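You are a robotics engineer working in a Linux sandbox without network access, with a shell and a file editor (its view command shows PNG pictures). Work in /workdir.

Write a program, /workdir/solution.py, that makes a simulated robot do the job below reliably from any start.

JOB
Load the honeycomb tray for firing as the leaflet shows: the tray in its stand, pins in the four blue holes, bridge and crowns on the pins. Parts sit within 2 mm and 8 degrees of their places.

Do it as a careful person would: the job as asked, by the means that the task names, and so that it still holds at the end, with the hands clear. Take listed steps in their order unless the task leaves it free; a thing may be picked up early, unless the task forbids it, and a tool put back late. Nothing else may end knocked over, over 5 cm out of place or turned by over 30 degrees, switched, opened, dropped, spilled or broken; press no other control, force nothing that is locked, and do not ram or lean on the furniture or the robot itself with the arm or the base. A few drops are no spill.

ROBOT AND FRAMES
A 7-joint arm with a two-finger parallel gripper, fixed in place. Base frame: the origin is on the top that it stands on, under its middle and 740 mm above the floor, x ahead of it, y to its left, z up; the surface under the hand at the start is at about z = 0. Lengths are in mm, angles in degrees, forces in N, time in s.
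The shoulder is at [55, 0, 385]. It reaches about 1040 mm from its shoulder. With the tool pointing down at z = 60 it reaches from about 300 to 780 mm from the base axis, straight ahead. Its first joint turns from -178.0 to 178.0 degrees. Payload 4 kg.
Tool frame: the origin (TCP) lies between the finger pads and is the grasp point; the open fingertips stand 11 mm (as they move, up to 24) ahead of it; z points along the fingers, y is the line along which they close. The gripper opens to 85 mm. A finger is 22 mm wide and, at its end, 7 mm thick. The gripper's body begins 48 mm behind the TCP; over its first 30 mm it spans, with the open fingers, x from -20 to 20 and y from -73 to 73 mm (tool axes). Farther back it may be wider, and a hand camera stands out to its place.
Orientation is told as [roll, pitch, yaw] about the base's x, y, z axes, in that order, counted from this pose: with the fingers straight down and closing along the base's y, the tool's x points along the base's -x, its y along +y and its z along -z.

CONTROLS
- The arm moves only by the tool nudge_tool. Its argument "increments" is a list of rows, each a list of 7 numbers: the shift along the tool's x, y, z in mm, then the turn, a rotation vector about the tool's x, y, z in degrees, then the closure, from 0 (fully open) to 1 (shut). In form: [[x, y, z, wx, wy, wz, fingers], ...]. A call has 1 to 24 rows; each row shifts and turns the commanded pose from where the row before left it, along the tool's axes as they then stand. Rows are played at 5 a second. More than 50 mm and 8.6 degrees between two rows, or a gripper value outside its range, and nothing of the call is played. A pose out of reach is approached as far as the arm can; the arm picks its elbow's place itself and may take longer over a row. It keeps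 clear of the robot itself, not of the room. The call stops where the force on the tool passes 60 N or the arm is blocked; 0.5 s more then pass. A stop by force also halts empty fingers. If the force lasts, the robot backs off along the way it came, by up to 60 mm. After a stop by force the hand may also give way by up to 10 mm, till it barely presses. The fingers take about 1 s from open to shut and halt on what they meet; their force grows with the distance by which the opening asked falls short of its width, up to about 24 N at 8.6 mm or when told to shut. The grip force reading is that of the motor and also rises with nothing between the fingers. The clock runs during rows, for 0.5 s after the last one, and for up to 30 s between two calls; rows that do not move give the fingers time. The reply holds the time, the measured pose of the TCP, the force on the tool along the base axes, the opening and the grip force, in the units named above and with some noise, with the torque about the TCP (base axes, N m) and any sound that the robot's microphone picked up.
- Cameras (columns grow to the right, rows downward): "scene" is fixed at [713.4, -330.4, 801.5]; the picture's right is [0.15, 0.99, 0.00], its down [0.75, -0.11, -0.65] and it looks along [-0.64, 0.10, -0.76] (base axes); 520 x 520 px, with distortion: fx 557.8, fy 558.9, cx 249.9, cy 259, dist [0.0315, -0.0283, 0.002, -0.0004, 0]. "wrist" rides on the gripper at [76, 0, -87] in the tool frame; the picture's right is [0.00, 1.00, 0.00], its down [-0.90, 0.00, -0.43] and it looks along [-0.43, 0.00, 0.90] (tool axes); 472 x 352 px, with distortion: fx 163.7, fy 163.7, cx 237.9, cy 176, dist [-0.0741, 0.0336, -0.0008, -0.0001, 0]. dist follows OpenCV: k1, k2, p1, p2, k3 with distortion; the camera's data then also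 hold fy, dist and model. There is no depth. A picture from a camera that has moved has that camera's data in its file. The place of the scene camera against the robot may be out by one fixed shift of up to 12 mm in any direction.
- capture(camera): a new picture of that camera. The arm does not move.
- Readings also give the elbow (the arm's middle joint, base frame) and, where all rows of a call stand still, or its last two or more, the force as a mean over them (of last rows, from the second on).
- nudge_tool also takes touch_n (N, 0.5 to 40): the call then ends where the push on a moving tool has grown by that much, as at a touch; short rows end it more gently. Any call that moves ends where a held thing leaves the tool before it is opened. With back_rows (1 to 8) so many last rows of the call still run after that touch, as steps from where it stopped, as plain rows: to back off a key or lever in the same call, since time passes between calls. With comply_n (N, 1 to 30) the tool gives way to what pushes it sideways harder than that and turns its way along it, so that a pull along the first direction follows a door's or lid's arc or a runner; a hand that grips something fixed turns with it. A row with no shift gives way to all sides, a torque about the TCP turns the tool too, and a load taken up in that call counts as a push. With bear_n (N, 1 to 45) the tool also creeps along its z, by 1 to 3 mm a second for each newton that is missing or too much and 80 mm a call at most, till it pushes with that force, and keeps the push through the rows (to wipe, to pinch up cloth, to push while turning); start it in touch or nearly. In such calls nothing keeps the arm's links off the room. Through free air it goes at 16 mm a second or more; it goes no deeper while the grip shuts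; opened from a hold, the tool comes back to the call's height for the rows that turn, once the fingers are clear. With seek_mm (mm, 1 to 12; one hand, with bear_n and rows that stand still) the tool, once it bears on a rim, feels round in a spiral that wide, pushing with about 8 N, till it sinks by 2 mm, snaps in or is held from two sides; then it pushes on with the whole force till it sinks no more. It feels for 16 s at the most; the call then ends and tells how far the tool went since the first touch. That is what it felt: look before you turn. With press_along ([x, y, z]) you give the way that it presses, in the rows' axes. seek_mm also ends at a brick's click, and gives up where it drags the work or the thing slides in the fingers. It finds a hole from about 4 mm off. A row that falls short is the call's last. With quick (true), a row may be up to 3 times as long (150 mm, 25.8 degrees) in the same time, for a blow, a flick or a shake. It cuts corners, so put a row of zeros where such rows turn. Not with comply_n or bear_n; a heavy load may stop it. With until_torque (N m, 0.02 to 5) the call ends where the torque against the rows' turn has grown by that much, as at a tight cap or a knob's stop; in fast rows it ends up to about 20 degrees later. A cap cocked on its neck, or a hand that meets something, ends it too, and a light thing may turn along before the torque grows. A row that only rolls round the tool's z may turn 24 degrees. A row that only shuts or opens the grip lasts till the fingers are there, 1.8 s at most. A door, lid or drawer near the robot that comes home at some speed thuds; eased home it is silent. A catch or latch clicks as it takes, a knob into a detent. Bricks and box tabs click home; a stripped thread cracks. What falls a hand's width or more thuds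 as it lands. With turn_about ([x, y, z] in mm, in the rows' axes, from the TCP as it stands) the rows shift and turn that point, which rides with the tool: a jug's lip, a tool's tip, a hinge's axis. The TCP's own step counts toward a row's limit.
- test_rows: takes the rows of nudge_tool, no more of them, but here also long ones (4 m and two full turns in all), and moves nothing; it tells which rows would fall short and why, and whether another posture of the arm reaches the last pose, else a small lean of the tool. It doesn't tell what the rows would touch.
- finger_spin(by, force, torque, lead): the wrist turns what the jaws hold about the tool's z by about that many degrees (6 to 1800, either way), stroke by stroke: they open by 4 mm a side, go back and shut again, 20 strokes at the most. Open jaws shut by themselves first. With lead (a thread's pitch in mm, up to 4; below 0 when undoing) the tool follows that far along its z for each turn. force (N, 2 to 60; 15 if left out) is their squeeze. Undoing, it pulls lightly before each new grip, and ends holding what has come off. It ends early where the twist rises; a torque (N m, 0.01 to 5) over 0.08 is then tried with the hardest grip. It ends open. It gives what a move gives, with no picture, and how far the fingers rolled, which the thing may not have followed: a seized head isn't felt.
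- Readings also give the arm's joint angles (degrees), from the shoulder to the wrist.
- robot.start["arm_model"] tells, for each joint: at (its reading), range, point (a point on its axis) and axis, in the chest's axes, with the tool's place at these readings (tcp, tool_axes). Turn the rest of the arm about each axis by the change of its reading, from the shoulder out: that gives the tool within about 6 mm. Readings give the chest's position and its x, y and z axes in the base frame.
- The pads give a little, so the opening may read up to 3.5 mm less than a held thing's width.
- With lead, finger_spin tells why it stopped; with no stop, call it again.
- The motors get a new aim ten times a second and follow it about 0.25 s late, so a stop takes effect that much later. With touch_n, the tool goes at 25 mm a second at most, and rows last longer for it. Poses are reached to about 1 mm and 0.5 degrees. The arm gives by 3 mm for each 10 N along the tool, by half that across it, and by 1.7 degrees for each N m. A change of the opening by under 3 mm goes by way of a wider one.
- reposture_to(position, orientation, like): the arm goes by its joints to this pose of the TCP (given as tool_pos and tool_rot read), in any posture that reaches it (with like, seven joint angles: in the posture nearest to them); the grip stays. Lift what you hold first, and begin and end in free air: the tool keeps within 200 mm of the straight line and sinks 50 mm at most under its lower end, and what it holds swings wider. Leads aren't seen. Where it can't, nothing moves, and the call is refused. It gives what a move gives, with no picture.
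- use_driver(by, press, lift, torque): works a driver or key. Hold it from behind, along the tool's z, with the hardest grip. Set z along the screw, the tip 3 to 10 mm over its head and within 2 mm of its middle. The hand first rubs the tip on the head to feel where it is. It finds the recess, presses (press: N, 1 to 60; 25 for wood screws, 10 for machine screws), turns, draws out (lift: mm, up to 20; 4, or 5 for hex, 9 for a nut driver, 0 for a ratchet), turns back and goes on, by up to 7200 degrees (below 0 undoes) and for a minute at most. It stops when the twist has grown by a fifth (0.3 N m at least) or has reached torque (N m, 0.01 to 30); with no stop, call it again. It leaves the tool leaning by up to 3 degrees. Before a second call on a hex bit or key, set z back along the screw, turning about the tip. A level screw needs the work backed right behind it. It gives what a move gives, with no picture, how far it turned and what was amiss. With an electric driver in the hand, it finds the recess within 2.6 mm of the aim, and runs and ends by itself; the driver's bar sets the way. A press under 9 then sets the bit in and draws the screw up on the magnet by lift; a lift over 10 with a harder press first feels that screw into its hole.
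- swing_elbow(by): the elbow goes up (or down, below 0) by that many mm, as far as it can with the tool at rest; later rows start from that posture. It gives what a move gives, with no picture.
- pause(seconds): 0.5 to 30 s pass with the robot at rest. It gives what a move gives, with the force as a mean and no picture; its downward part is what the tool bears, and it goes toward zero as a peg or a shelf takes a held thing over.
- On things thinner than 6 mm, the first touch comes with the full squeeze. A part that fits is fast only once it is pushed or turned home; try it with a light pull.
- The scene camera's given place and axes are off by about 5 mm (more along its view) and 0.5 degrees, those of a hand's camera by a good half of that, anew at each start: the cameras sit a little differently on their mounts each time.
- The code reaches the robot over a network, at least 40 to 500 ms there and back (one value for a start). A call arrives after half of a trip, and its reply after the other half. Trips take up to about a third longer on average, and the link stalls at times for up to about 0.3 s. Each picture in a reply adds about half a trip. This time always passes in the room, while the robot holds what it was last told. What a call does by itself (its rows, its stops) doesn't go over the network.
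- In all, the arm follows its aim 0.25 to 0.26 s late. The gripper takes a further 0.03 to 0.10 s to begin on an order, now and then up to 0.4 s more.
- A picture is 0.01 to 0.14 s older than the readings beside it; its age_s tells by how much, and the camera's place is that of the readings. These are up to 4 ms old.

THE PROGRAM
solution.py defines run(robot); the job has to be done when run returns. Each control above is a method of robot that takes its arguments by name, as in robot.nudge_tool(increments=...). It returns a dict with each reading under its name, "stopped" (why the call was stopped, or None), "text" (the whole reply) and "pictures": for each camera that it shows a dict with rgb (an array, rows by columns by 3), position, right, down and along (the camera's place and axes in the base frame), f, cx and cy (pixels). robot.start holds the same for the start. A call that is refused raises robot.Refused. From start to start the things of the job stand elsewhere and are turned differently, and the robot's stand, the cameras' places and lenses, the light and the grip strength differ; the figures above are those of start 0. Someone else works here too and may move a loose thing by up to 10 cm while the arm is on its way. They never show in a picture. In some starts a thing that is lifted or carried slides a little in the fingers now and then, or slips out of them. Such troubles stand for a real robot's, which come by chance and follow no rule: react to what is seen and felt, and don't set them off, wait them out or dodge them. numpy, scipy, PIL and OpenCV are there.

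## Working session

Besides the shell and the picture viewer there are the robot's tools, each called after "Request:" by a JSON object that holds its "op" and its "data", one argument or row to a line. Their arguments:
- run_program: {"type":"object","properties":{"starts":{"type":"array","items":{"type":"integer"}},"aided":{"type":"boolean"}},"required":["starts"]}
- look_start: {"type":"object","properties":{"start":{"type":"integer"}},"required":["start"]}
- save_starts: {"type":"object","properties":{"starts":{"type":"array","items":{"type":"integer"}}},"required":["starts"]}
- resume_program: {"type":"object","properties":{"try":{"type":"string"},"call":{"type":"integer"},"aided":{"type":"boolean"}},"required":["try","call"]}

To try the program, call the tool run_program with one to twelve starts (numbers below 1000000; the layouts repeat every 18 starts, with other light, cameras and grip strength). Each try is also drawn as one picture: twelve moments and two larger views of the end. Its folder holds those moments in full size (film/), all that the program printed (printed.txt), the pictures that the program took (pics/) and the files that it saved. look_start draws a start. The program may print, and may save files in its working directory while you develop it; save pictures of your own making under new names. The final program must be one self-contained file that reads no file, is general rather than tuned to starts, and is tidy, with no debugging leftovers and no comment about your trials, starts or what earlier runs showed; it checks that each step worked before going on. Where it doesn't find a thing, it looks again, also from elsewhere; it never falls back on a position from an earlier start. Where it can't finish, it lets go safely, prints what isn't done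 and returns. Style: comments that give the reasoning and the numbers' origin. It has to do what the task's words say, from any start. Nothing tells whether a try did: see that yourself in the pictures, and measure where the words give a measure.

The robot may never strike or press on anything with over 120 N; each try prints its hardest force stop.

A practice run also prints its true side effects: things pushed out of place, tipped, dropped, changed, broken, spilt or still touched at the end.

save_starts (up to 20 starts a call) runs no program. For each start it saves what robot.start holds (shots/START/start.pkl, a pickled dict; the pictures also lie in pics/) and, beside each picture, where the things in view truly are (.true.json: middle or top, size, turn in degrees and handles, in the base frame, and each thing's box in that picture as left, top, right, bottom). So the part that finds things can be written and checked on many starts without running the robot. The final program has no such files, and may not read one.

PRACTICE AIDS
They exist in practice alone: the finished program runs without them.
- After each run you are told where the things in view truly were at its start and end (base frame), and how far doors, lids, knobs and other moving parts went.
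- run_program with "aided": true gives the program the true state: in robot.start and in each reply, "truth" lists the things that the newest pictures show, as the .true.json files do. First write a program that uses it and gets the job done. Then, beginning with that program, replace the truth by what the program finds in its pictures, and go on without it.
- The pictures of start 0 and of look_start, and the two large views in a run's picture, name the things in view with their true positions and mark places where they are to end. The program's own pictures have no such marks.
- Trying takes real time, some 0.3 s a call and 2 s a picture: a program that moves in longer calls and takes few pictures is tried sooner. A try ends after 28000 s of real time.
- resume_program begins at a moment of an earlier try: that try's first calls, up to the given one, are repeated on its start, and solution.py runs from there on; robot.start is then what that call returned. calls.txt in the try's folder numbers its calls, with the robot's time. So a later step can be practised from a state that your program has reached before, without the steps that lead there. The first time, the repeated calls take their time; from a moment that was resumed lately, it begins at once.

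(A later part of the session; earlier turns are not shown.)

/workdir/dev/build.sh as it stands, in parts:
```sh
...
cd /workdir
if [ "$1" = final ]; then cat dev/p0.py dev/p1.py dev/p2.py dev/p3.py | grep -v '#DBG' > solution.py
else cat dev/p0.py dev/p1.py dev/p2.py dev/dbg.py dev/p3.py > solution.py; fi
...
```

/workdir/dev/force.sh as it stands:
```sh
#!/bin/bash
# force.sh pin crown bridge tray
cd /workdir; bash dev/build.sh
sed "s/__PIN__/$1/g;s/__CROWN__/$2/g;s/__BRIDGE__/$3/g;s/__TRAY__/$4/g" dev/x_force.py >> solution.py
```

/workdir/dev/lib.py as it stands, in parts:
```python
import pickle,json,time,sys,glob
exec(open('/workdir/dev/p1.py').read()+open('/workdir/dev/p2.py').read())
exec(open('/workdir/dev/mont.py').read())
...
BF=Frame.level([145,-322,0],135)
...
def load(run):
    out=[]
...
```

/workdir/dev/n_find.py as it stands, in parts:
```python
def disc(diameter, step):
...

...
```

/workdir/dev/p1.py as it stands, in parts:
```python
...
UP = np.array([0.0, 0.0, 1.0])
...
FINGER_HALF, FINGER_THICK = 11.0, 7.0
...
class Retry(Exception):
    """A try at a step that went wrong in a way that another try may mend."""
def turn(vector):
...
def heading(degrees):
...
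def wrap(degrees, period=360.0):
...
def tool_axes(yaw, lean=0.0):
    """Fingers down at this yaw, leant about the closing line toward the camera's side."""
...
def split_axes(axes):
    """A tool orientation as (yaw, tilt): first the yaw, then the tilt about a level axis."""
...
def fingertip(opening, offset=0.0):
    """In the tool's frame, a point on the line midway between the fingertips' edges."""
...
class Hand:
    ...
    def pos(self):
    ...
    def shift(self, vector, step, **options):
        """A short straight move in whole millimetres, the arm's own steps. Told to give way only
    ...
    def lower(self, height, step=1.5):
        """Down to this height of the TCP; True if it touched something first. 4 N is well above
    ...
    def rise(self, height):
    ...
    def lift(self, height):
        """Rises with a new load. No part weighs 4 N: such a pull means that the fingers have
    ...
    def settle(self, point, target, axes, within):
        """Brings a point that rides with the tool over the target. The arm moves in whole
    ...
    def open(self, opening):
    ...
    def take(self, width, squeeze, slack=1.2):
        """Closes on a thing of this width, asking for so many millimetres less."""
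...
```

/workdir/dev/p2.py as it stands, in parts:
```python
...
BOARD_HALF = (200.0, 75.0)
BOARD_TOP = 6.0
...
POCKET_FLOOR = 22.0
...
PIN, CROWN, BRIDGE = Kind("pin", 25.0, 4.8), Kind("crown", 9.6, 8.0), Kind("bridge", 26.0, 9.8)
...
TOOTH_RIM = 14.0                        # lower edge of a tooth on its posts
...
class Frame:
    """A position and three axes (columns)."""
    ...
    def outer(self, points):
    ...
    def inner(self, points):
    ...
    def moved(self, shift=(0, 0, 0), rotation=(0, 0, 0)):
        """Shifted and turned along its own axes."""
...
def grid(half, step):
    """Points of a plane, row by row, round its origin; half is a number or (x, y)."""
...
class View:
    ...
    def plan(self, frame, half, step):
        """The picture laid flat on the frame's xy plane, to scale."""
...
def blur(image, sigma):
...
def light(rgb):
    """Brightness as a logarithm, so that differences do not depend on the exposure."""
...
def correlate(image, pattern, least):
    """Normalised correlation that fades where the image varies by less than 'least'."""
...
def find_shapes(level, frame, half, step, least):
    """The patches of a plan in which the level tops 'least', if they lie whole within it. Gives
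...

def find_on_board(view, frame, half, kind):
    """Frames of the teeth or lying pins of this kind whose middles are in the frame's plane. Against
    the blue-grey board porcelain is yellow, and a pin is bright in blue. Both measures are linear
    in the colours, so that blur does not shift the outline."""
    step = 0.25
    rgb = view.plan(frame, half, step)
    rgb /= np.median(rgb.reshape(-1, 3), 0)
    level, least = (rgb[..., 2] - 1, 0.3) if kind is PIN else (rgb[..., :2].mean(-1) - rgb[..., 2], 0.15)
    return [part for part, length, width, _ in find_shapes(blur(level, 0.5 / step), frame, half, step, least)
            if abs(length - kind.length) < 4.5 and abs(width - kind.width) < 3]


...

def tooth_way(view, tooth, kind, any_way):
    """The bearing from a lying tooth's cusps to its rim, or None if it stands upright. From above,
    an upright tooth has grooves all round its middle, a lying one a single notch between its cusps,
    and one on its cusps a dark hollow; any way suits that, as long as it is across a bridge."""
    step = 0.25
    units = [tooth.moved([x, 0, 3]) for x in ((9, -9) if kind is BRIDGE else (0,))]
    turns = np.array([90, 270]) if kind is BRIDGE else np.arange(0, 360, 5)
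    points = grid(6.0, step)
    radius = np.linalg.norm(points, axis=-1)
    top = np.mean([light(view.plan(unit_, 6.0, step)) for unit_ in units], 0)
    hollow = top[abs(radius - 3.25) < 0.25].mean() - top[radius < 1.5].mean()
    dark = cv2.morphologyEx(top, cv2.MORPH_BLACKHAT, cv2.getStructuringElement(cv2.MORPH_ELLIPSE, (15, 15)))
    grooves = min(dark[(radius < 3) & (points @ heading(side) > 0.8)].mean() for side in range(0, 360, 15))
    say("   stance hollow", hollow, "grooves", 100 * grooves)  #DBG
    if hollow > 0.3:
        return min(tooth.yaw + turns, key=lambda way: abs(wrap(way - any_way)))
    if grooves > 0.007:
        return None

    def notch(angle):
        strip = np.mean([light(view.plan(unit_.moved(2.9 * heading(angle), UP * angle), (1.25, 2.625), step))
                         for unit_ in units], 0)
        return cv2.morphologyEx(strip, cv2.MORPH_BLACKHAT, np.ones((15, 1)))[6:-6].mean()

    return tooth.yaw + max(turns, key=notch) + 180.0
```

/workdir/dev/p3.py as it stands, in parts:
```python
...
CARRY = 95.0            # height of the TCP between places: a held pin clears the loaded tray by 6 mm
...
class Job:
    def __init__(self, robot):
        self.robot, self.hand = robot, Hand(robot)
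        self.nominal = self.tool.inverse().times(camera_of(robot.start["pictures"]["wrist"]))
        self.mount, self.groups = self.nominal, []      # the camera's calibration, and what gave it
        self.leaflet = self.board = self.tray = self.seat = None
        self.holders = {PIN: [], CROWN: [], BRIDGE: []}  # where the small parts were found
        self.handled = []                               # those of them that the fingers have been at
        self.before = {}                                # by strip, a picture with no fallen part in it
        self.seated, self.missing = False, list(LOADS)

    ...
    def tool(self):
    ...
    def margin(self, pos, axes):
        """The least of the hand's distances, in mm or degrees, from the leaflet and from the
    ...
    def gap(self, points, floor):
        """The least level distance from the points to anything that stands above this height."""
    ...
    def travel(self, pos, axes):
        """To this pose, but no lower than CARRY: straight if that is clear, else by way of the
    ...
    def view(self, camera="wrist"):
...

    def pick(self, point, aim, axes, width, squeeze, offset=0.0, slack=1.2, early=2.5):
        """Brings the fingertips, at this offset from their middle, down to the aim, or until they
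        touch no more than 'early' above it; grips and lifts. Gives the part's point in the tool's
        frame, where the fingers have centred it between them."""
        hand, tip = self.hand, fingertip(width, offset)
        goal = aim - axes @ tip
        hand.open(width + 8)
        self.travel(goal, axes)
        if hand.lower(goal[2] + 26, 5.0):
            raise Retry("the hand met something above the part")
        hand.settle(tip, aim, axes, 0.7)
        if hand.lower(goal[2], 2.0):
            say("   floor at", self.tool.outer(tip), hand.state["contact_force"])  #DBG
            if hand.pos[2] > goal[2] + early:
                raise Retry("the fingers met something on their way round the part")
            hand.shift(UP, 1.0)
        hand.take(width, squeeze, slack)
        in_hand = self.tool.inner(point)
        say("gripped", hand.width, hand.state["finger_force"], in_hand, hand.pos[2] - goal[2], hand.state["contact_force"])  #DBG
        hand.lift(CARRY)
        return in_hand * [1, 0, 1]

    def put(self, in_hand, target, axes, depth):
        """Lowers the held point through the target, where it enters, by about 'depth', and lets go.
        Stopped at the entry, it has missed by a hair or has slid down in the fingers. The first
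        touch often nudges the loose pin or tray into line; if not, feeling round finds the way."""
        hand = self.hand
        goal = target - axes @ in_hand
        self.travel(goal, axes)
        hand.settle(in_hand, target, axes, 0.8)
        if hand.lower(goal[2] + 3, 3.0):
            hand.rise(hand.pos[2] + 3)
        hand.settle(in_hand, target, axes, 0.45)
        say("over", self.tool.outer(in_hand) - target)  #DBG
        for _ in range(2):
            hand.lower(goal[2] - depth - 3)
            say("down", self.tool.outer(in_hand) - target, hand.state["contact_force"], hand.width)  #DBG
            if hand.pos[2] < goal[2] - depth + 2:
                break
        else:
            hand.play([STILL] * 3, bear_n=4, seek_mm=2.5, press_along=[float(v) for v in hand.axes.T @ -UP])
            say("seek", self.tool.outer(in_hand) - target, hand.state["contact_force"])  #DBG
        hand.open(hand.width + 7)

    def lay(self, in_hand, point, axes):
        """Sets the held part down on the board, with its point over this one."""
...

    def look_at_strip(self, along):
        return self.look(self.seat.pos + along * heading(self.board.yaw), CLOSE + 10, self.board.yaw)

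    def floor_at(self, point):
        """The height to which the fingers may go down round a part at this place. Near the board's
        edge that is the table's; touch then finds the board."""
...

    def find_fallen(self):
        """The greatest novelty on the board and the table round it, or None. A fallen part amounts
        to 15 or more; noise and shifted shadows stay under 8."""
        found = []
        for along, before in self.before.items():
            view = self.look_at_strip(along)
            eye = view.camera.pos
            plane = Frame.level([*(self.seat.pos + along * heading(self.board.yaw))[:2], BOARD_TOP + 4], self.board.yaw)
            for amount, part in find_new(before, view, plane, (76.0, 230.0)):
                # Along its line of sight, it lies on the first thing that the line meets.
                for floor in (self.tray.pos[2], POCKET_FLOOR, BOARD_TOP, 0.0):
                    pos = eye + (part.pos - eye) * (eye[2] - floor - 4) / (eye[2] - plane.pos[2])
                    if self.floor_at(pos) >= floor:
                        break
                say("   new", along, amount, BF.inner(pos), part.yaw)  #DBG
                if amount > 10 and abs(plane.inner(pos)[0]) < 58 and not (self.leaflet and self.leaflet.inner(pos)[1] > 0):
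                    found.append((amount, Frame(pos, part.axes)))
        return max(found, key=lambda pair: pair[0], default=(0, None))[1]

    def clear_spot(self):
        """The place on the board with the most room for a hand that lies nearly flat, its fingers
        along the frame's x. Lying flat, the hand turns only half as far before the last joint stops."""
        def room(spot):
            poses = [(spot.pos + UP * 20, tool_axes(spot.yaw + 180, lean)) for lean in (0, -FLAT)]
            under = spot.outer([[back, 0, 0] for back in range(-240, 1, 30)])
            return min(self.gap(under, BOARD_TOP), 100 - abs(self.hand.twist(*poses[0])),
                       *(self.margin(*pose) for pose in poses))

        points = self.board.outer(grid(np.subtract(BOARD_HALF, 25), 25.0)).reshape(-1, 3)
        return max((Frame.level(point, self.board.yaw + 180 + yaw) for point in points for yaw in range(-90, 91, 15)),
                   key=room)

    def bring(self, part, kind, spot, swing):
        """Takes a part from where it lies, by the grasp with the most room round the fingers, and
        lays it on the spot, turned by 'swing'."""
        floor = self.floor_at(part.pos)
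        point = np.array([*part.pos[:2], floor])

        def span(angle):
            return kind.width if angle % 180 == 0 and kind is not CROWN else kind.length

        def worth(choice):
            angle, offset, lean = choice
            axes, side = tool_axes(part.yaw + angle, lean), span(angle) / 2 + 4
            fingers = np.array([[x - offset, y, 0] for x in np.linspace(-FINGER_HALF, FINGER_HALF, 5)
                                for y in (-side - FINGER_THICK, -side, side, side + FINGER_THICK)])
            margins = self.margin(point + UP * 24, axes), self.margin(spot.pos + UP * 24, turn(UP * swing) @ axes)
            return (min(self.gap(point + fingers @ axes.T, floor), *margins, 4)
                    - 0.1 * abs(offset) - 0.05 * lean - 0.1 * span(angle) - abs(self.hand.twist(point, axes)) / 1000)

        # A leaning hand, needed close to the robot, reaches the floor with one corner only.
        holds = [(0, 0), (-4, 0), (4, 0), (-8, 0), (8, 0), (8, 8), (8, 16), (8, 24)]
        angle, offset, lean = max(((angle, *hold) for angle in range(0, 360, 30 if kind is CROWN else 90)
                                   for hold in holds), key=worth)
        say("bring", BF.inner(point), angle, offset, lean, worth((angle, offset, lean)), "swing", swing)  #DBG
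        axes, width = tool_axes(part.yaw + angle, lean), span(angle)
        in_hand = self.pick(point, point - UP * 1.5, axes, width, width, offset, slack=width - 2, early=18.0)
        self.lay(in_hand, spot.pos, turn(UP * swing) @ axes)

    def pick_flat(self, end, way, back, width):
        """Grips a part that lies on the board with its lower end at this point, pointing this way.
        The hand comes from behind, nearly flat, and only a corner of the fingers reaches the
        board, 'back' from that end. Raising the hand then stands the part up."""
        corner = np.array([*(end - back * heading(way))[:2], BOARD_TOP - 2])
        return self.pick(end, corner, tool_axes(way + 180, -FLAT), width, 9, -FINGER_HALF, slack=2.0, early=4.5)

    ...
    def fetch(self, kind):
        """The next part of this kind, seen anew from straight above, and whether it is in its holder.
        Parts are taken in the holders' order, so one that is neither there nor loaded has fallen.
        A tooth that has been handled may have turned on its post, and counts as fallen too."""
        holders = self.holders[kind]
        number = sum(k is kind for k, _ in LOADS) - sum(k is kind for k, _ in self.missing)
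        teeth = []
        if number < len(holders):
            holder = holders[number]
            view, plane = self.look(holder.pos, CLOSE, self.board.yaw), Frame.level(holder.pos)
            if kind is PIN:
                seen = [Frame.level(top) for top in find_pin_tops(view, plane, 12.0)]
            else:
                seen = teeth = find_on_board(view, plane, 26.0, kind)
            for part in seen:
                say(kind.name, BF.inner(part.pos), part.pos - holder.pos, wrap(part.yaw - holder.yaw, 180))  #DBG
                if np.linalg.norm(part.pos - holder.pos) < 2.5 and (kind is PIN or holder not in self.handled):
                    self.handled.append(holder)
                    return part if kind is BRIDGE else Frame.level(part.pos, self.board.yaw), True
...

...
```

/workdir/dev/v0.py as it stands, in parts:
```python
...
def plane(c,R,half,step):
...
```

View /workdir/pics/spot.png

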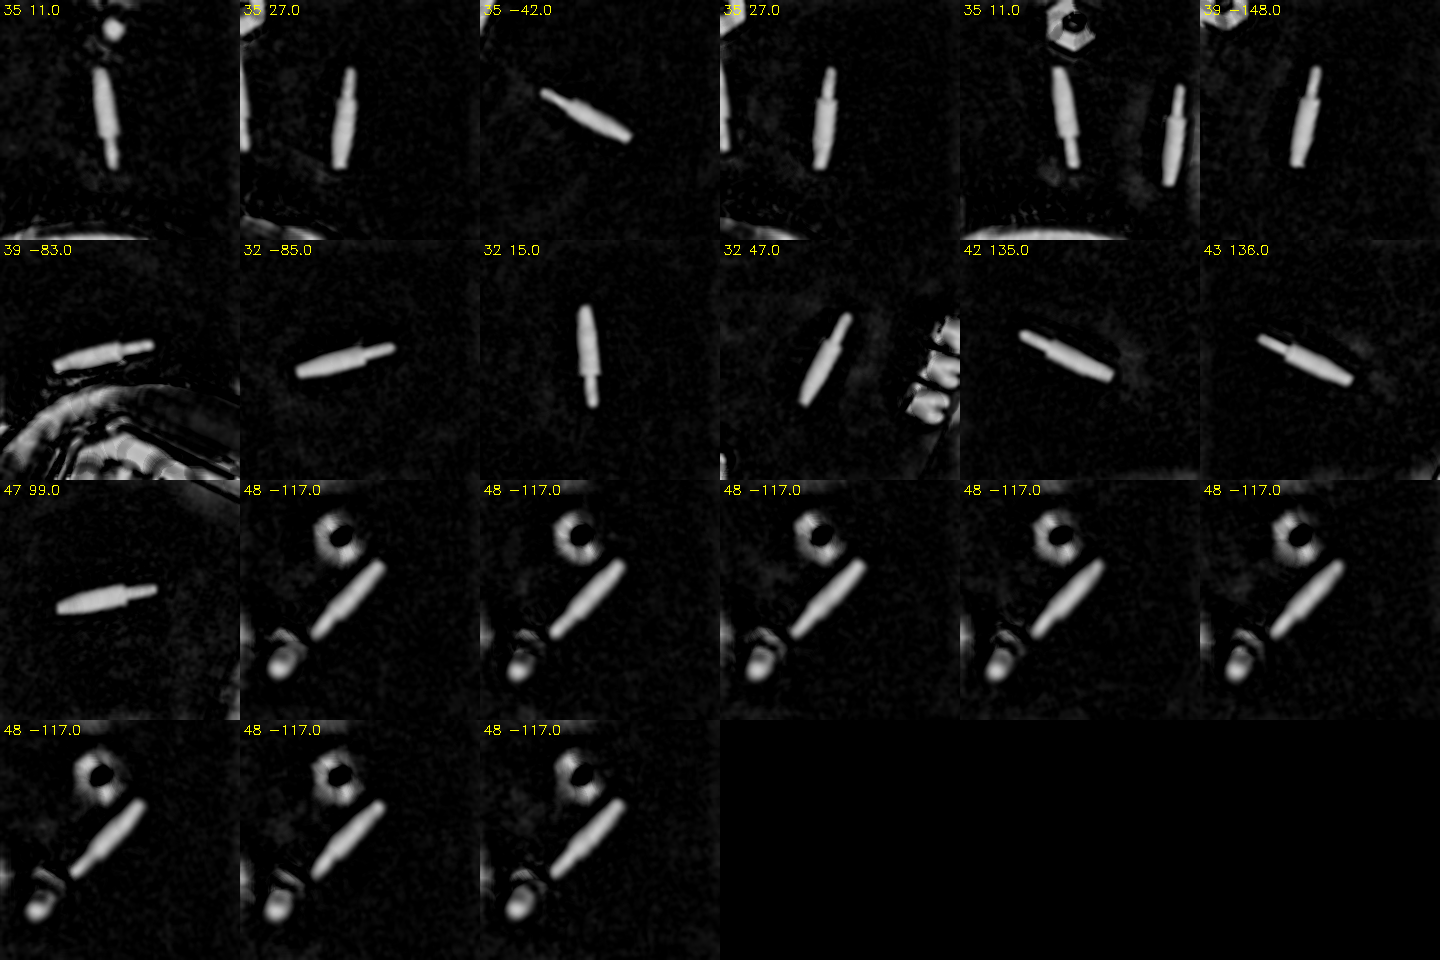

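```bash
cd /workdir; python3 - <<'EOF'
p=open('dev/p2.py').read()
old=p[p.index('def find_on_board('):p.index('def tooth_way(')]
new='''def disc(radius, step):
    return cv2.getStructuringElement(cv2.MORPH_ELLIPSE, (2 * round(radius / step) + 1,) * 2)


def pin_outline(view, frame, half, step):
    """A plan that is 1 on a lying pin and 0 round it. A pin is a narrow ridge, bright in blue; it is
    scaled by its own brightness nearby, because the hand may shade one end."""
    blue = blur(np.log(view.plan(frame, half, step)[..., 2] + 8), 0.3 / step)
    ridge = cv2.morphologyEx(blue, cv2.MORPH_TOPHAT, disc(4, step))
    return ridge / np.maximum(cv2.dilate(ridge, disc(4, step)), 0.3)


def find_on_board(view, frame, half, kind):
    """Frames of the teeth or lying pins of this kind whose middles are in the frame's plane.
    Porcelain is yellow against the blue-grey board; the measure is linear in the colours, so that
    blur does not shift the outline."""
    step = 0.25
    if kind is PIN:
        level, least = pin_outline(view, frame, half, step), 0.5
    else:
        rgb = view.plan(frame, half, step)
        rgb /= np.median(rgb.reshape(-1, 3), 0)
        level, least = blur(rgb[..., :2].mean(-1) - rgb[..., 2], 0.5 / step), 0.15
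    return [part for part, length, width, _ in find_shapes(level, frame, half, step, least)
            if abs(length - kind.length) < 4.5 and abs(width - kind.width) < 3]


def find_new(before, after, frame, half):
    """What has turned brighter or warmer between two pictures from one place, as (amount, frame).
    It must also stand out from what lies round it, which a shadow that has gone does not. Blurring
    by 2 mm first takes out the tray's holes, which shift a little between pictures."""
    def layers(view):
        rgb = blur(np.log(view.plan(frame, half, step) + 8), 2 / step)
        return np.dstack([rgb, 1.5 * (rgb[..., 0] - rgb[..., 2])])

    step = 0.5
    old, new = layers(before), layers(after)
    stands_out = cv2.morphologyEx(new, cv2.MORPH_TOPHAT, np.ones((41, 41)))
    level = np.minimum(new - old - np.median(new - old, (0, 1)), stands_out).max(-1)
    return [(amount, part) for part, _, _, amount in find_shapes(level, frame, half, step, 0.1)]


def pin_way(view, pin):
    """The bearing of a lying pin's foot. 7.5 mm from the middle, that end is 3 mm wide, the other 4.2."""
    outline, x = pin_outline(view, pin, (16.0, 8.0), 0.25), grid((16.0, 8.0), 0.25)[..., 0]
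    ends = [np.maximum(outline[abs(x - end) < 1.5], 0.3).mean() for end in (7.5, -7.5)]
    say("   pin ends", ends)  #DBG
    return pin.yaw + 180.0 * np.argmin(ends)


'''
p=p.replace(old,new)
p=p.replace('cv2.getStructuringElement(cv2.MORPH_ELLIPSE, (15, 15)))','disc(1.75, step))')
open('dev/p2.py','w').write(p)
EOF
cat > dev/t_new.py <<'EOF'
exec(open('/workdir/dev/lib.py').read())
E=[]
def say(*a): E.append(a)
for run in sorted(glob.glob('/workdir/runs/01[678]_*')+glob.glob('/workdir/runs/02*')):
    r=run.split('/')[-1]
    for v in load(r):
        for t in v.state['truth'] or []:
            if 'pin' not in t['name'] or t['tilt']<70 or t['centre'][2]>9: continue
            c=np.array(t['centre'])
            if np.linalg.norm((c-v.camera.pos)[:2])>25 or v.camera.pos[2]>200: continue
            out=[]
            for p in find_on_board(v,Frame.level(c+[3,2,0],20),30.,PIN):
                q=Frame.level(p.pos,pin_way(v,p))
                out.append((q.inner(c)[:2].round(1),round(wrap(q.yaw-t['yaw'])),np.round(np.array(E[-1][1])-.3,3)))
            print(r,v.name,BF.inner(c),round(v.camera.pos[2]),out)
for r in ('020_start47','020_start48'):
    first={}
    for v in load(r):
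        if v.name!='look_at_strip': continue
        a=int(round(BF.inner(v.camera.pos)[0]/105))*105
        if a not in first: first[a]=v; continue
        pl=Frame.level(BF.outer([a,0,10]),135)
        print(r,a,[(round(m),BF.inner(p.pos)[:2].round().tolist()) for m,p in find_new(first[a],v,pl,(76.,230.))])
EOF
python3 dev/t_new.py | cut -c1-200
```

```text
016_start35 next_pin [-65.05  26.87   8.  ] 182 [(array([0.3, 0.1]), 91, array([0.08, 0.15], dtype=float32))]
016_start35 survey [-72.83   0.71   8.  ] 182 [(array([1.6, 0.1]), -90, array([0.08, 0.14], dtype=float32))]
016_start35 close [  67.18 -106.77    3.  ] 157 [(array([ 0.8, -0.3]), -90, array([0.11, 0.08], dtype=float32))]
016_start35 close [-72.83   0.71   8.  ] 157 [(array([1.4, 0. ]), -91, array([0.1 , 0.12], dtype=float32))]
016_start35 close [-65.05  26.87   8.  ] 156 [(array([0.3, 0.1]), 90, array([0.11, 0.15], dtype=float32)), (array([  2.6, -27.6]), -74, array([0.08, 0.12], dtype=float32))]
016_start39 close [-101.82    5.66    8.  ] 156 [(array([ 1.1, -0.3]), 90, array([0.08, 0.13], dtype=float32))]
016_start39 close [-41.01  31.11   8.  ] 159 [(array([1.2, 0.6]), 90, array([0.1 , 0.14], dtype=float32))]
017_start32 close [-134.35  -24.04    8.  ] 146 [(array([ 1.2, -0.8]), 90, array([0.12, 0.14], dtype=float32))]
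017_start32 close [-88.39  -4.95   8.  ] 146 [(array([0.6, 0.8]), 90, array([0.1 , 0.12], dtype=float32))]
017_start32 close [ 65.76 -38.89   8.  ] 146 [(array([ 1.4, -0.3]), -90, array([0.1 , 0.14], dtype=float32))]
018_start42 close [-120.92  -28.99    8.  ] 153 [(array([ 0.7, -0.2]), 91, array([0.15, 0.09], dtype=float32))]
018_start43 close [-153.44  -31.82    8.  ] 153 [(array([1.1, 0.8]), 90, array([0.12, 0.09], dtype=float32))]
020_start47 recover [-162.63  -38.18    8.  ] 140 [(array([ 0.7, -0.5]), -91, array([0.12, 0.15], dtype=float32))]
020_start48 fetch [-104.65   26.87    8.  ] 185 [(array([-0. ,  0.9]), -90, array([0.17, 0.15], dtype=float32))]
020_start48 fetch [-104.65   26.87    8.  ] 182 [(array([0.1, 0.7]), -89, array([0.19, 0.12], dtype=float32))]
020_start48 fetch [-104.65   26.87    8.  ] 185 [(array([0.4, 0.8]), -89, array([0.18, 0.13], dtype=float32))]
020_start48 fetch [-104.65   26.87    8.  ] 183 [(array([-0.1,  0.7]), -90, array([0.14, 0.14], dtype=float32))]
020_start48 fetch [-104.65   26.87    8.  ] 185 [(array([-0.3,  0.7]), -89, array([0.14, 0.13], dtype=float32))]
020_start48 fetch [-104.65   26.87    8.  ] 183 [(array([0.4, 0.8]), -89, array([0.16, 0.09], dtype=float32))]
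020_start48 fetch [-104.65   26.87    8.  ] 185 [(array([ 0.2, -0.6]), 91, array([0.13, 0.15], dtype=float32))]
020_start48 fetch [-104.65   26.87    8.  ] 185 [(array([0.1, 0.7]), -90, array([0.17, 0.14], dtype=float32))]
020_start47 0 [(2, [3.0, -23.0]), (1, [17.0, -17.0]), (9, [15.0, -0.0]), (3, [29.0, 30.0])]
020_start47 0 [(1, [17.0, -2.0]), (4, [-4.0, 12.0]), (3, [18.0, 23.0]), (18, [-34.0, 45.0])]
020_start47 0 [(2, [-3.0, 4.0]), (19, [-34.0, 44.0])]
020_start47 -105 []
020_start47 105 [(4, [141.0, 127.0]), (1, [177.0, 159.0])]
020_start47 -210 [(5, [-180.0, 35.0])]
020_start47 0 [(5, [3.0, -20.0])]
020_start47 0 [(8, [3.0, -22.0]), (2, [20.0, -17.0]), (2, [29.0, 31.0])]
020_start47 -105 [(30, [-161.0, -38.0])]
020_start47 105 [(3, [121.0, 140.0]), (9, [109.0, 155.0]), (19, [120.0, 186.0]), (7, [150.0, 191.0]), (7, [118.0, 208.0]), (8, [173.0, 224.0])]
020_start47 -210 [(19, [-161.0, -38.0])]
020_start47 0 [(7, [14.0, 4.0]), (2, [-22.0, 9.0]), (2, [-7.0, 16.0]), (4, [23.0, 23.0]), (2, [-18.0, 23.0]), (2, [28.0, 31.0]), (5, [20.0, 185.0])]
020_start47 0 [(1, [17.0, -13.0])]
020_start47 -105 [(30, [-162.0, -38.0]), (2, [-178.0, 81.0]), (35, [-143.0, 201.0])]
020_start47 105 [(2, [147.0, 122.0]), (11, [155.0, 159.0]), (31, [151.0, 194.0]), (2, [121.0, 200.0]), (18, [126.0, 207.0])]
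020_start47 -210 [(19, [-161.0, -38.0]), (6, [-167.0, 30.0]), (2, [-176.0, 36.0])]
020_start47 0 [(2, [-16.0, -22.0]), (1, [-9.0, -7.0]), (7, [14.0, 4.0]), (2, [25.0, 14.0]), (4, [-6.0, 17.0]), (2, [21.0, 23.0]), (2, [29.0, 31.0])]
020_start47 0 [(2, [11.0, -23.0]), (9, [22.0, -21.0]), (3, [-16.0, -20.0]), (2, [4.0, -19.0]), (2, [17.0, -13.0]), (3, [10.0, -2.0]), (2, [-13.0, 1.0]), (8, [14.0, 7.0]), (2, [-23.0, 9.0]), (2, [-12.0
020_start47 -105 [(30, [-161.0, -38.0]), (3, [-178.0, 80.0]), (20, [-149.0, 196.0]), (7, [-124.0, 215.0])]
020_start47 105 [(2, [149.0, 122.0]), (13, [158.0, 168.0]), (35, [150.0, 201.0]), (3, [122.0, 201.0]), (11, [125.0, 210.0])]
020_start47 -210 [(19, [-161.0, -38.0]), (6, [-167.0, 30.0]), (4, [-178.0, 35.0]), (2, [-143.0, 187.0])]
020_start47 0 [(2, [4.0, -17.0])]
020_start47 0 [(6, [4.0, -22.0]), (7, [15.0, -12.0]), (2, [3.0, -10.0]), (2, [-24.0, 3.0]), (3, [18.0, 21.0]), (11, [28.0, 183.0])]
020_start47 -105 [(32, [-162.0, -39.0]), (45, [-143.0, 201.0])]
020_start47 105 [(4, [147.0, 122.0]), (44, [152.0, 187.0]), (1, [164.0, 158.0]), (2, [121.0, 201.0]), (17, [127.0, 207.0])]
020_start47 -210 [(21, [-161.0, -38.0]), (2, [-165.0, 30.0])]
020_start47 0 [(2, [16.0, -16.0]), (2, [15.0, 2.0]), (2, [22.0, 23.0])]
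020_start47 0 [(4, [-17.0, -20.0]), (9, [2.0, -22.0]), (3, [10.0, -23.0]), (3, [17.0, -16.0]), (2, [-9.0, -6.0]), (2, [4.0, -3.0]), (3, [3.0, 5.0]), (3, [15.0, 4.0]), (2, [25.0, 13.0]), (2, [11.0, 13.
020_start47 -105 [(30, [-162.0, -38.0])]
020_start47 105 [(5, [148.0, 123.0]), (19, [157.0, 165.0]), (54, [139.0, 205.0]), (2, [121.0, 202.0])]
020_start47 -210 [(18, [-161.0, -38.0]), (2, [-165.0, 29.0]), (4, [-178.0, 35.0])]
020_start47 0 [(5, [3.0, -21.0]), (8, [15.0, -1.0]), (3, [22.0, 22.0]), (3, [29.0, 31.0])]
020_start47 0 [(5, [4.0, -20.0]), (2, [17.0, -16.0])]
020_start47 -105 [(4, [-66.0, -222.0]), (3, [-94.0, -222.0]), (30, [-162.0, -38.0]), (1, [-84.0, 40.0]), (4, [-142.0, 201.0])]
020_start47 105 [(3, [148.0, 120.0]), (70, [144.0, 191.0]), (2, [121.0, 198.0])]
020_start47 -210 [(19, [-161.0, -38.0]), (6, [-181.0, 35.0])]
020_start47 0 [(2, [18.0, -24.0]), (3, [10.0, -21.0]), (1, [24.0, -19.0]), (7, [14.0, 4.0]), (3, [20.0, 22.0])]
020_start47 0 [(3, [-5.0, 17.0]), (2, [21.0, 23.0])]
020_start47 -105 [(30, [-162.0, -38.0]), (40, [-143.0, 201.0])]
020_start47 105 [(4, [146.0, 123.0]), (14, [154.0, 166.0]), (32, [148.0, 201.0]), (20, [127.0, 207.0])]
020_start47 -210 [(23, [-161.0, -39.0]), (2, [-179.0, 35.0])]
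020_start48 0 [(4, [-56.0, -83.0]), (3, [-59.0, -81.0]), (8, [-69.0, 220.0])]
020_start48 0 [(2, [-3.0, -3.0]), (2, [17.0, 4.0]), (2, [18.0, 11.0])]
020_start48 0 [(9, [-58.0, -82.0]), (2, [10.0, -17.0])]
020_start48 -105 [(45, [-105.0, 26.0]), (5, [-83.0, 39.0])]
020_start48 105 [(3, [165.0, 102.0]), (364, [109.0, 190.0]), (10, [138.0, 205.0]), (25, [91.0, 219.0])]
020_start48 -210 [(5, [-167.0, 30.0]), (5, [-180.0, 36.0])]
020_start48 0 [(4, [3.0, 3.0]), (2, [4.0, 17.0])]
020_start48 0 [(2, [4.0, 17.0])]
020_start48 -105 [(37, [-105.0, 26.0])]
020_start48 105 [(2, [166.0, 111.0]), (269, [104.0, 186.0]), (12, [144.0, 202.0]), (37, [91.0, 219.0])]
020_start48 -210 [(6, [-167.0, 30.0]), (5, [-179.0, 39.0])]
020_start48 0 []
020_start48 0 [(2, [18.0, 10.0]), (5, [-68.0, 221.0])]
020_start48 -105 [(38, [-105.0, 26.0]), (7, [-130.0, 216.0])]
020_start48 105 [(2, [37.0, -20.0]), (6, [41.0, -2.0]), (359, [109.0, 186.0]), (15, [145.0, 196.0]), (26, [94.0, 220.0])]
020_start48 -210 [(7, [-168.0, 31.0]), (11, [-177.0, 38.0])]
020_start48 0 [(2, [-66.0, 221.0])]
020_start48 0 [(4, [18.0, 11.0]), (2, [11.0, 21.0])]
020_start48 -105 [(41, [-105.0, 26.0]), (3, [-83.0, 40.0])]
020_start48 105 [(3, [36.0, -22.0]), (7, [41.0, -2.0]), (331, [109.0, 186.0]), (15, [146.0, 198.0]), (38, [92.0, 219.0])]
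020_start48 -210 [(8, [-168.0, 31.0]), (5, [-176.0, 38.0])]
020_start48 0 []
020_start48 0 [(2, [8.0, -16.0]), (3, [22.0, 6.0]), (5, [-68.0, 220.0])]
020_start48 -105 [(8, [-86.0, -222.0]), (3, [-54.0, -221.0]), (37, [-105.0, 26.0]), (3, [-83.0, 40.0])]
020_start48 105 [(325, [109.0, 187.0]), (10, [146.0, 199.0]), (34, [92.0, 219.0])]
020_start48 -210 [(10, [-167.0, 31.0])]
020_start48 0 [(2, [19.0, 3.0]), (2, [3.0, 18.0])]
020_start48 0 [(2, [18.0, 5.0]), (1, [4.0, 18.0]), (7, [-68.0, 220.0])]
020_start48 -105 [(42, [-104.0, 26.0]), (3, [-82.0, 40.0])]
020_start48 105 [(289, [107.0, 187.0]), (16, [144.0, 202.0]), (38, [91.0, 219.0])]
020_start48 -210 [(5, [-168.0, 30.0]), (4, [-179.0, 39.0])]
020_start48 0 [(3, [22.0, -16.0]), (3, [-3.0, -3.0]), (3, [16.0, 4.0]), (3, [15.0, 19.0])]
020_start48 0 [(2, [22.0, -13.0]), (2, [-3.0, 10.0]), (2, [16.0, 18.0]), (6, [-68.0, 220.0])]
020_start48 -105 [(38, [-106.0, 26.0]), (2, [-178.0, 80.0])]
020_start48 105 [(2, [41.0, -4.0]), (328, [109.0, 187.0]), (13, [144.0, 200.0]), (33, [93.0, 220.0])]
020_start48 -210 [(11, [-169.0, 32.0]), (3, [-177.0, 40.0])]
020_start48 0 [(2, [17.0, 12.0])]
020_start48 0 [(2, [22.0, -16.0]), (2, [-2.0, -3.0]), (2, [18.0, 12.0])]
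020_start48 -105 [(2, [-178.0, -80.0]), (38, [-105.0, 26.0]), (2, [-81.0, 39.0])]
020_start48 105 [(5, [166.0, 106.0]), (297, [108.0, 187.0]), (15, [147.0, 201.0]), (43, [92.0, 219.0])]
020_start48 -210 [(22, [-172.0, 34.0])]
```

```bash
cd /workdir; cat > dev/t_way.py <<'EOF'
exec(open('/workdir/dev/lib.py').read())
def say(*a): pass
def m1(view,pin):
    step=.25; half=(16.,8.)
    x,y,_=np.moveaxis(grid(half,step),-1,0)
    g=view.plan(pin,half,step).mean(-1)
    ridge=cv2.morphologyEx(blur(g,1),cv2.MORPH_TOPHAT,np.ones((33,1)))
    m=lambda c: ridge[(abs(x-c)<1.25)&(abs(y)<3.5)].mean()
    return np.log(m(8)/m(3.5))-np.log(m(-8)/m(-3.5))
def m2(view,pin):
    step=.25
    x,y,_=np.moveaxis(grid((15.,4.),step),-1,0)
    pat=blur(abs(y)<np.interp(x,[-12.5,-4,5,5.1,12.5],[1.6,2.4,2.4,1.5,1.5],left=0,right=0),.6/step)
    o=pin_outline(view,pin,(17.,8.),step)
    a,b=[cv2.matchTemplate(o,p,cv2.TM_CCOEFF_NORMED).max() for p in (pat,pat[:,::-1].copy())]
    return -(a-b)*10
def m3(view,pin):
    step=.25
    x,y,_=np.moveaxis(grid((15.,4.),step),-1,0)
    pat=blur(abs(y)<np.interp(x,[-12.5,-4,5,5.1,12.5],[1.6,2.4,2.4,1.5,1.5],left=0,right=0),.6/step)
    o=light(view.plan(pin,(17.,5.),step))
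    a,b=[cv2.matchTemplate(o,p,cv2.TM_CCOEFF_NORMED).max() for p in (pat,pat[:,::-1].copy())]
    return -(a-b)*10
for run in sorted(glob.glob('/workdir/runs/01[678]_*')+glob.glob('/workdir/runs/02*')):
    r=run.split('/')[-1]
    for v in load(r):
        for t in v.state['truth'] or []:
            if 'pin' not in t['name'] or t['tilt']<70 or t['centre'][2]>9: continue
            c=np.array(t['centre'])
            if np.linalg.norm((c-v.camera.pos)[:2])>60 or v.camera.pos[2]>200: continue
            for p in find_on_board(v,Frame.level(c+[3,2,0],20),30.,PIN):
                if np.linalg.norm(p.pos-c)>3: continue
                p=Frame.level(p.pos,p.yaw+180*(abs(wrap(p.yaw-t['yaw']-90))>90))
                print(r,v.name[:7],t['yaw'],round(v.camera.pos[2]),np.array([m1(v,p),m2(v,p),m3(v,p)]))
EOF
python3 dev/t_way.py | awk '{k=$1" "$3; a[k]=a[k]" |"$4" "$5" "$6" "$7" "$8} END{for(k in a) print k, substr(a[k],1,330)}' | sort
```

```text
016_start35 -42.0  |157 [0.54 0.48 0.71] 
016_start35 11.0  |182 [-0.47 -0.48 -0.33]  |182 [-0.48 -0.43 -0.64]  |157 [-0.52 -0.46 -0.57]  |156 [-0.23 -0.44 -0.45] 
016_start35 27.0  |182 [0.23 0.49 0.37]  |157 [0.13 0.37 0.27]  |156 [0.23 0.43 0.29] 
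016_start39 -148.0  |183 [-0.36 -0.43 -0.51]  |181 [-0.35 -0.34 -0.36]  |182 [-0.2 -0.41 -0.27]  |181 [-0.35 -0.43 -0.51]  |156 [-0.59 -0.54 -0.56] 
016_start39 -83.0  |181 [ 0.19 -0.27 -0.14] |181 [-0.27 -0.25 -0.39]  |182 [-0.04 -0.49 -0.48]  |159 [ 0.19 -0.39 -0.11]
017_start32 -85.0  |192 [-0.22 -0.42 -0.26]  |146 [-0.3 -0.46 -0.49] 
017_start32 15.0  |192 [-0.37 -0.41 -0.52]  |146 [-0.24 -0.39 -0.45] 
017_start32 47.0  |146 [0.2 0.42 0.31] 
018_start42 135.0  |153 [-0.17 -0.43 -0.22] 
018_start43 136.0  |153 [-0.26 -0.46 -0.42] 
020_start47 99.0  |195 [0.41 0.51 0.58]  |195 [0.85 0.53 0.61]  |140 [0.4 0.46 0.71]  |194 [0.12 0.29 0.19] 
020_start48 -117.0  |185 [-0. 0.15 0.24]  |193 [0.36 0.22 0.27]  |182 [0.52 0.3 0.36]  |195 [0.43 0.26 0.28]  |185 [0.3 0.24 0.34]  |195 [0.21 0.25 0.3 ] |183 [-0.16 0.1 0.14]  |195 [0.48 0.27 0.36]  |185 [-0.13 0.09 0.21]  |193 [0.57 0.33 0.42]  |183 [0.73 0.39 0.35]  |193 [0.06 0.1 0.22]  |185 [-0.2 0. 0.09]  |195 [0.59 0.38 0.43]  |185 [0.19 0.
```

```bash
cd /workdir; python3 - <<'EOF'
p=open('dev/p2.py').read()
old=p[p.index('def pin_way('):p.index('def tooth_way(')]
new='''def pin_way(view, pin):
    """The bearing of a lying pin's foot: the way round in which its silhouette fits better."""
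    step = 0.25
    x, y, _ = np.moveaxis(grid((15.0, 4.0), step), -1, 0)
    radius = np.interp(x, [-12.5, -4, 5, 5.1, 12.5], [1.6, 2.4, 2.4, 1.5, 1.5], left=0, right=0)
    silhouette = blur(abs(y) < radius, 0.6 / step)
    fits = [correlate(pin_outline(view, pin.moved(rotation=UP * way), (17.0, 8.0), step), silhouette, 0.01).max()
            for way in (0, 180)]
    say("   pin fits", fits)  #DBG
    return pin.yaw + 180.0 * np.argmax(fits)


'''
p=p.replace(old,new)
open('dev/p2.py','w').write(p)

p=open('dev/p3.py').read()
p=p.replace('''    def look_at_strip(self, along):
        return''','''    def look_at_strip(self, along):
        """Always with the same opening, so that the fingers' shadows stay the same."""
        self.hand.rise(CARRY)
        self.hand.open(20.0)
        return''')
old=p[p.index('    def find_fallen('):p.index('    def clear_spot(')]
new='''    def find_fallen(self):
        """The greatest novelty on the board and the table round it, or None. A fallen part amounts
        to about 20 or more, noise to 10 or less. Each earlier try at the same place halves its claim."""
        found = []
        for along, before in self.before.items():
            view = self.look_at_strip(along)
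            eye = view.camera.pos
            plane = Frame.level([*(self.seat.pos + along * heading(self.board.yaw))[:2], BOARD_TOP + 4], self.board.yaw)
            for amount, part in find_new(before, view, plane, (76.0, 230.0)):
                # Along its line of sight, it lies on the first thing that the line meets.
                for floor in (self.tray.pos[2], POCKET_FLOOR, BOARD_TOP, 0.0):
                    pos = eye + (part.pos - eye) * (eye[2] - floor - 4) / (eye[2] - plane.pos[2])
                    if self.floor_at(pos) >= floor:
                        break
                if amount > 6: say("   new", along, amount, BF.inner(pos), part.yaw)  #DBG
                if amount > 8 and abs(plane.inner(pos)[0]) < 58 and not (self.leaflet and self.leaflet.inner(pos)[1] > -5):
                    found.append((amount / 2 ** self.tries_at(pos), Frame(pos, part.axes)))
        return max(found, key=lambda pair: pair[0], default=(0, None))[1]

    def tries_at(self, point):
        return sum(np.linalg.norm((point - other)[:2]) < 4 for other in self.handled)

'''
p=p.replace(old,new)
old=p[p.index('    def bring('):p.index('    def pick_flat(')]
new='''    def sweep(self, part, kind):
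        """With shut fingers, pushes a part 25 mm from a place too tight for a grasp: along the lane
        that has room for the fingers and leads it farthest into the open."""
        hand, floor, push = self.hand, self.floor_at(part.pos), 25.0
        body = part.outer(np.outer(np.linspace(-0.5, 0.5, 7), [kind.length - kind.width, 0, 0]))

        def plan(way, turned, side):
            lane = Frame.level([*part.pos[:2], floor + 1], self.board.yaw + way).moved([0, side, 0])
            deep, wide = (FINGER_THICK, FINGER_HALF) if turned % 180 else (FINGER_HALF, FINGER_THICK)
            x, y, _ = lane.inner(body).T
            start = lane.moved([x[abs(y) < wide + kind.width / 2].min() - kind.width / 2 - 2 - deep, 0, 0])
            axes = tool_axes(lane.yaw + turned)
            room = min(self.gap(start.outer(grid((deep + push / 2, wide), 1.0) + [push / 2, 0, 0]), floor),
                       self.margin(start.pos + UP * 24, axes), 2)
            gain = min(self.gap(body + push * heading(lane.yaw), floor), 20)
            return room + 0.1 * gain - 0.05 * abs(side), start, axes

        worth, start, axes = max((plan(*choice) for choice in itertools.product(
            range(0, 360, 30), (0, 90, 180, 270), range(-8, 9, 2))), key=lambda option: option[0])
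        say("sweep", BF.inner(start.pos), start.yaw - 135, split_axes(axes)[0] - 135, worth)  #DBG
        hand.open(0.0)
        self.reach(fingertip(0.0), start.pos, axes, 3.0)
        hand.shift(push * heading(start.yaw), 2.0, touch_n=4)

    def bring(self, part, kind, spot, swing):
        """Takes a part from where it lies, by the grasp with the most room round the fingers, and
        lays it on the spot, turned by 'swing'."""
        floor = self.floor_at(part.pos)
        point = np.array([*part.pos[:2], floor])

        def span(angle):
            return kind.width if angle % 180 == 0 and kind is not CROWN else kind.length

        def room(angle, offset, lean):
            axes, side = tool_axes(part.yaw + angle, lean), span(angle) / 2 + 4
            fingers = np.array([[x - offset, y, 0] for x in np.linspace(-FINGER_HALF, FINGER_HALF, 5)
                                for y in (-side - FINGER_THICK, -side, side, side + FINGER_THICK)])
            return min(self.gap(point + fingers @ axes.T, floor), self.margin(point + UP * 24, axes),
                       self.margin(spot.pos + UP * 24, turn(UP * swing) @ axes), 4)

        # A leaning hand, needed close to the robot, reaches the floor with one corner only.
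        holds = [(0, 0), (-4, 0), (4, 0), (-8, 0), (8, 0), (8, 8), (8, 16), (8, 24)]
        grasps = [(angle, *hold) for angle in range(0, 360, 30 if kind is CROWN else 90) for hold in holds]
        angle, offset, lean = max(grasps, key=lambda g: room(*g) - 0.1 * abs(g[1]) - 0.05 * g[2] - 0.1 * span(g[0]))
        say("bring", BF.inner(point), angle, offset, lean, room(angle, offset, lean), "swing", swing)  #DBG
        # Where a grasp has no room or has failed, sweeping and grasping are tried in turn.
        tight = (room(angle, offset, lean) < 0) != self.tries_at(point) % 2 and floor != TOOTH_RIM - 1.5
        self.handled.append(point)
        if tight and np.linalg.norm((point - spot.pos)[:2]) > 25:
            self.sweep(part, kind)
            raise Retry(f"the fingers had no room round a fallen {kind.name}")
        axes, width = tool_axes(part.yaw + angle, lean), span(angle)
        in_hand = self.pick(point, point - UP * 1.5, axes, width, width, offset, slack=width - 2, early=18.0)
        self.lay(in_hand, spot.pos, turn(UP * swing) @ axes)

'''
p=p.replace(old,new)
old=p[p.index('    def pick(self'):p.index('    def put(self')]
new='''    def reach(self, tip, aim, axes, early):
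        """Brings this point of the fingertips down to the aim, or until they touch no more than
        'early' above it."""
        hand, goal = self.hand, aim - axes @ tip
        self.travel(goal, axes)
        if hand.lower(goal[2] + 26, 5.0):
            raise Retry("the hand met something above the part")
        hand.settle(tip, aim, axes, 0.7)
        if hand.lower(goal[2], 2.0):
            say("   floor at", BF.inner(self.tool.outer(tip)), hand.state["contact_force"])  #DBG
            if hand.pos[2] > goal[2] + early:
                raise Retry("the fingers met something on their way to the part")
            hand.shift(UP, 1.0)

    def pick(self, point, aim, axes, width, squeeze, offset=0.0, slack=1.2, early=2.5):
        """Grips with the fingertips, at this offset from their middle, at the aim, and lifts. Gives
        the part's point in the tool's frame, where the fingers have centred it between them."""
        hand = self.hand
        hand.open(width + 8)
        self.reach(fingertip(width, offset), aim, axes, early)
        hand.take(width, squeeze, slack)
        in_hand = self.tool.inner(point)
        say("gripped", hand.width, hand.state["finger_force"], in_hand, hand.state["contact_force"], [(t["yaw"], t["tilt"]) for t in hand.state.get("truth") or [] if np.linalg.norm((point - t["centre"])[:2]) < 3])  #DBG
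        hand.lift(CARRY)
        return in_hand * [1, 0, 1]

'''
p=p.replace(old,new)
p=p.replace('''(kind is PIN or holder not in self.handled):
                    self.handled.append(holder)''','''(kind is PIN or not self.tries_at(part.pos)):
                    self.handled.append(part.pos)''')
p=p.replace("# those of them that the fingers have been at","# where the fingers have gone for them")
p=p.replace("np.subtract(BOARD_HALF, 25), 25.0)","np.subtract(BOARD_HALF, 25), 25.0)")
open('dev/p3.py','w').write(p)
EOF
bash dev/force.sh 0.6 0 0 0
```

```text
1401 solution.py
```

Request:
{"op": "run_program", "data": {
  "starts": [47,48],
  "aided": true
}}

```text
start 47: the program ran to its end; ended at 475 s after 307 calls; force stops 0; side effects: none; picture: runs/021_start47/film.png
truly, at the start (base frame, mm): honeycomb tray middle [182.0, -480.0, 11.0], turned 63.0 degrees; firing pin middle [226.0, -453.0, 20.0], turned -45.0 degrees; firing pin middle [204.0, -430.0, 20.0], turned -45.0 degrees; firing pin middle [181.0, -407.0, 20.0], turned -45.0 degrees; firing pin middle [249.0, -475.0, 20.0], turned -45.0 degrees; unglazed crown middle [57.0, -283.0, 19.0], turned 135.0 degrees; unglazed crown middle [28.0, -254.0, 19.0], turned 135.0 degrees; porcelain bridge middle [85.0, -226.0, 19.0], turned 135.0 degrees; folded teal shirt middle [470.0, -652.0, 29.0], turned 136.0 degrees; folded teal shirt middle [467.0, -659.0, 9.0], turned 134.0 degrees; steel tray stand middle [145.0, -322.0, 16.0], turned 135.0 degrees; firing board middle [145.0, -322.0, 10.0], turned 135.0 degrees
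truly, at the end (base frame, mm): honeycomb tray middle [145.0, -322.0, 29.0], turned 135.0 degrees; firing pin middle [141.0, -339.0, 40.0], turned -35.0 degrees; firing pin middle [166.0, -322.0, 40.0], turned -45.0 degrees; unglazed crown middle [145.0, -300.0, 51.0], turned 134.0 degrees; unglazed crown middle [167.0, -322.0, 51.0], turned 134.0 degrees; porcelain bridge middle [135.0, -332.0, 51.0], turned 136.0 degrees; steel tray stand middle [145.0, -322.0, 16.0], turned 135.0 degrees; firing board middle [145.0, -322.0, 10.0], turned 135.0 degrees; leaflet middle [-95.0, -458.0, 133.0], turned 129.0 degrees
retry: dropped
retry: the fingers had no room round a fallen pin
retry: dropped

start 48: the program ran to its end; ended at 439 s after 290 calls; force stops 0; side effects: none; picture: runs/021_start48/film.png
truly, at the start (base frame, mm): honeycomb tray middle [315.0, -470.0, 10.0], turned 30.0 degrees; firing pin middle [226.0, -452.0, 20.0], turned -45.0 degrees; unglazed crown middle [57.0, -283.0, 19.0], turned 135.0 degrees; unglazed crown middle [29.0, -254.0, 19.0], turned 135.0 degrees; porcelain bridge middle [85.0, -226.0, 19.0], turned 135.0 degrees
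truly, at the end (base frame, mm): honeycomb tray middle [145.0, -321.0, 29.0], turned 135.0 degrees; firing pin middle [226.0, -452.0, 20.0], turned -45.0 degrees; firing pin middle [204.0, -430.0, 20.0], turned -45.0 degrees; firing pin middle [267.0, -392.0, 8.0], turned 180.0 degrees; unglazed crown middle [57.0, -283.0, 19.0], turned 135.0 degrees; unglazed crown middle [29.0, -254.0, 19.0], turned 135.0 degrees; porcelain bridge middle [85.0, -226.0, 19.0], turned 135.0 degrees; steel tray stand middle [145.0, -322.0, 16.0], turned 135.0 degrees; firing board middle [145.0, -322.0, 10.0], turned 135.0 degrees; leaflet middle [-115.0, -450.0, 133.0], turned 144.0 degrees
retry: it slipped out of the fingers
retry: the hand met something above the part
retry: the fingers closed to 0.0 mm instead of 4.8 mm
retry: the fingers closed to 0.0 mm instead of 4.8 mm
retry: the fingers had no room round a fallen pin
retry: the hand met something above the part
retry: the hand met something above the part
Stopped: row 1 steps farther than a row can; nothing moved. Not in place: pin, pin, pin, pin, bridge, crown, crown.
```

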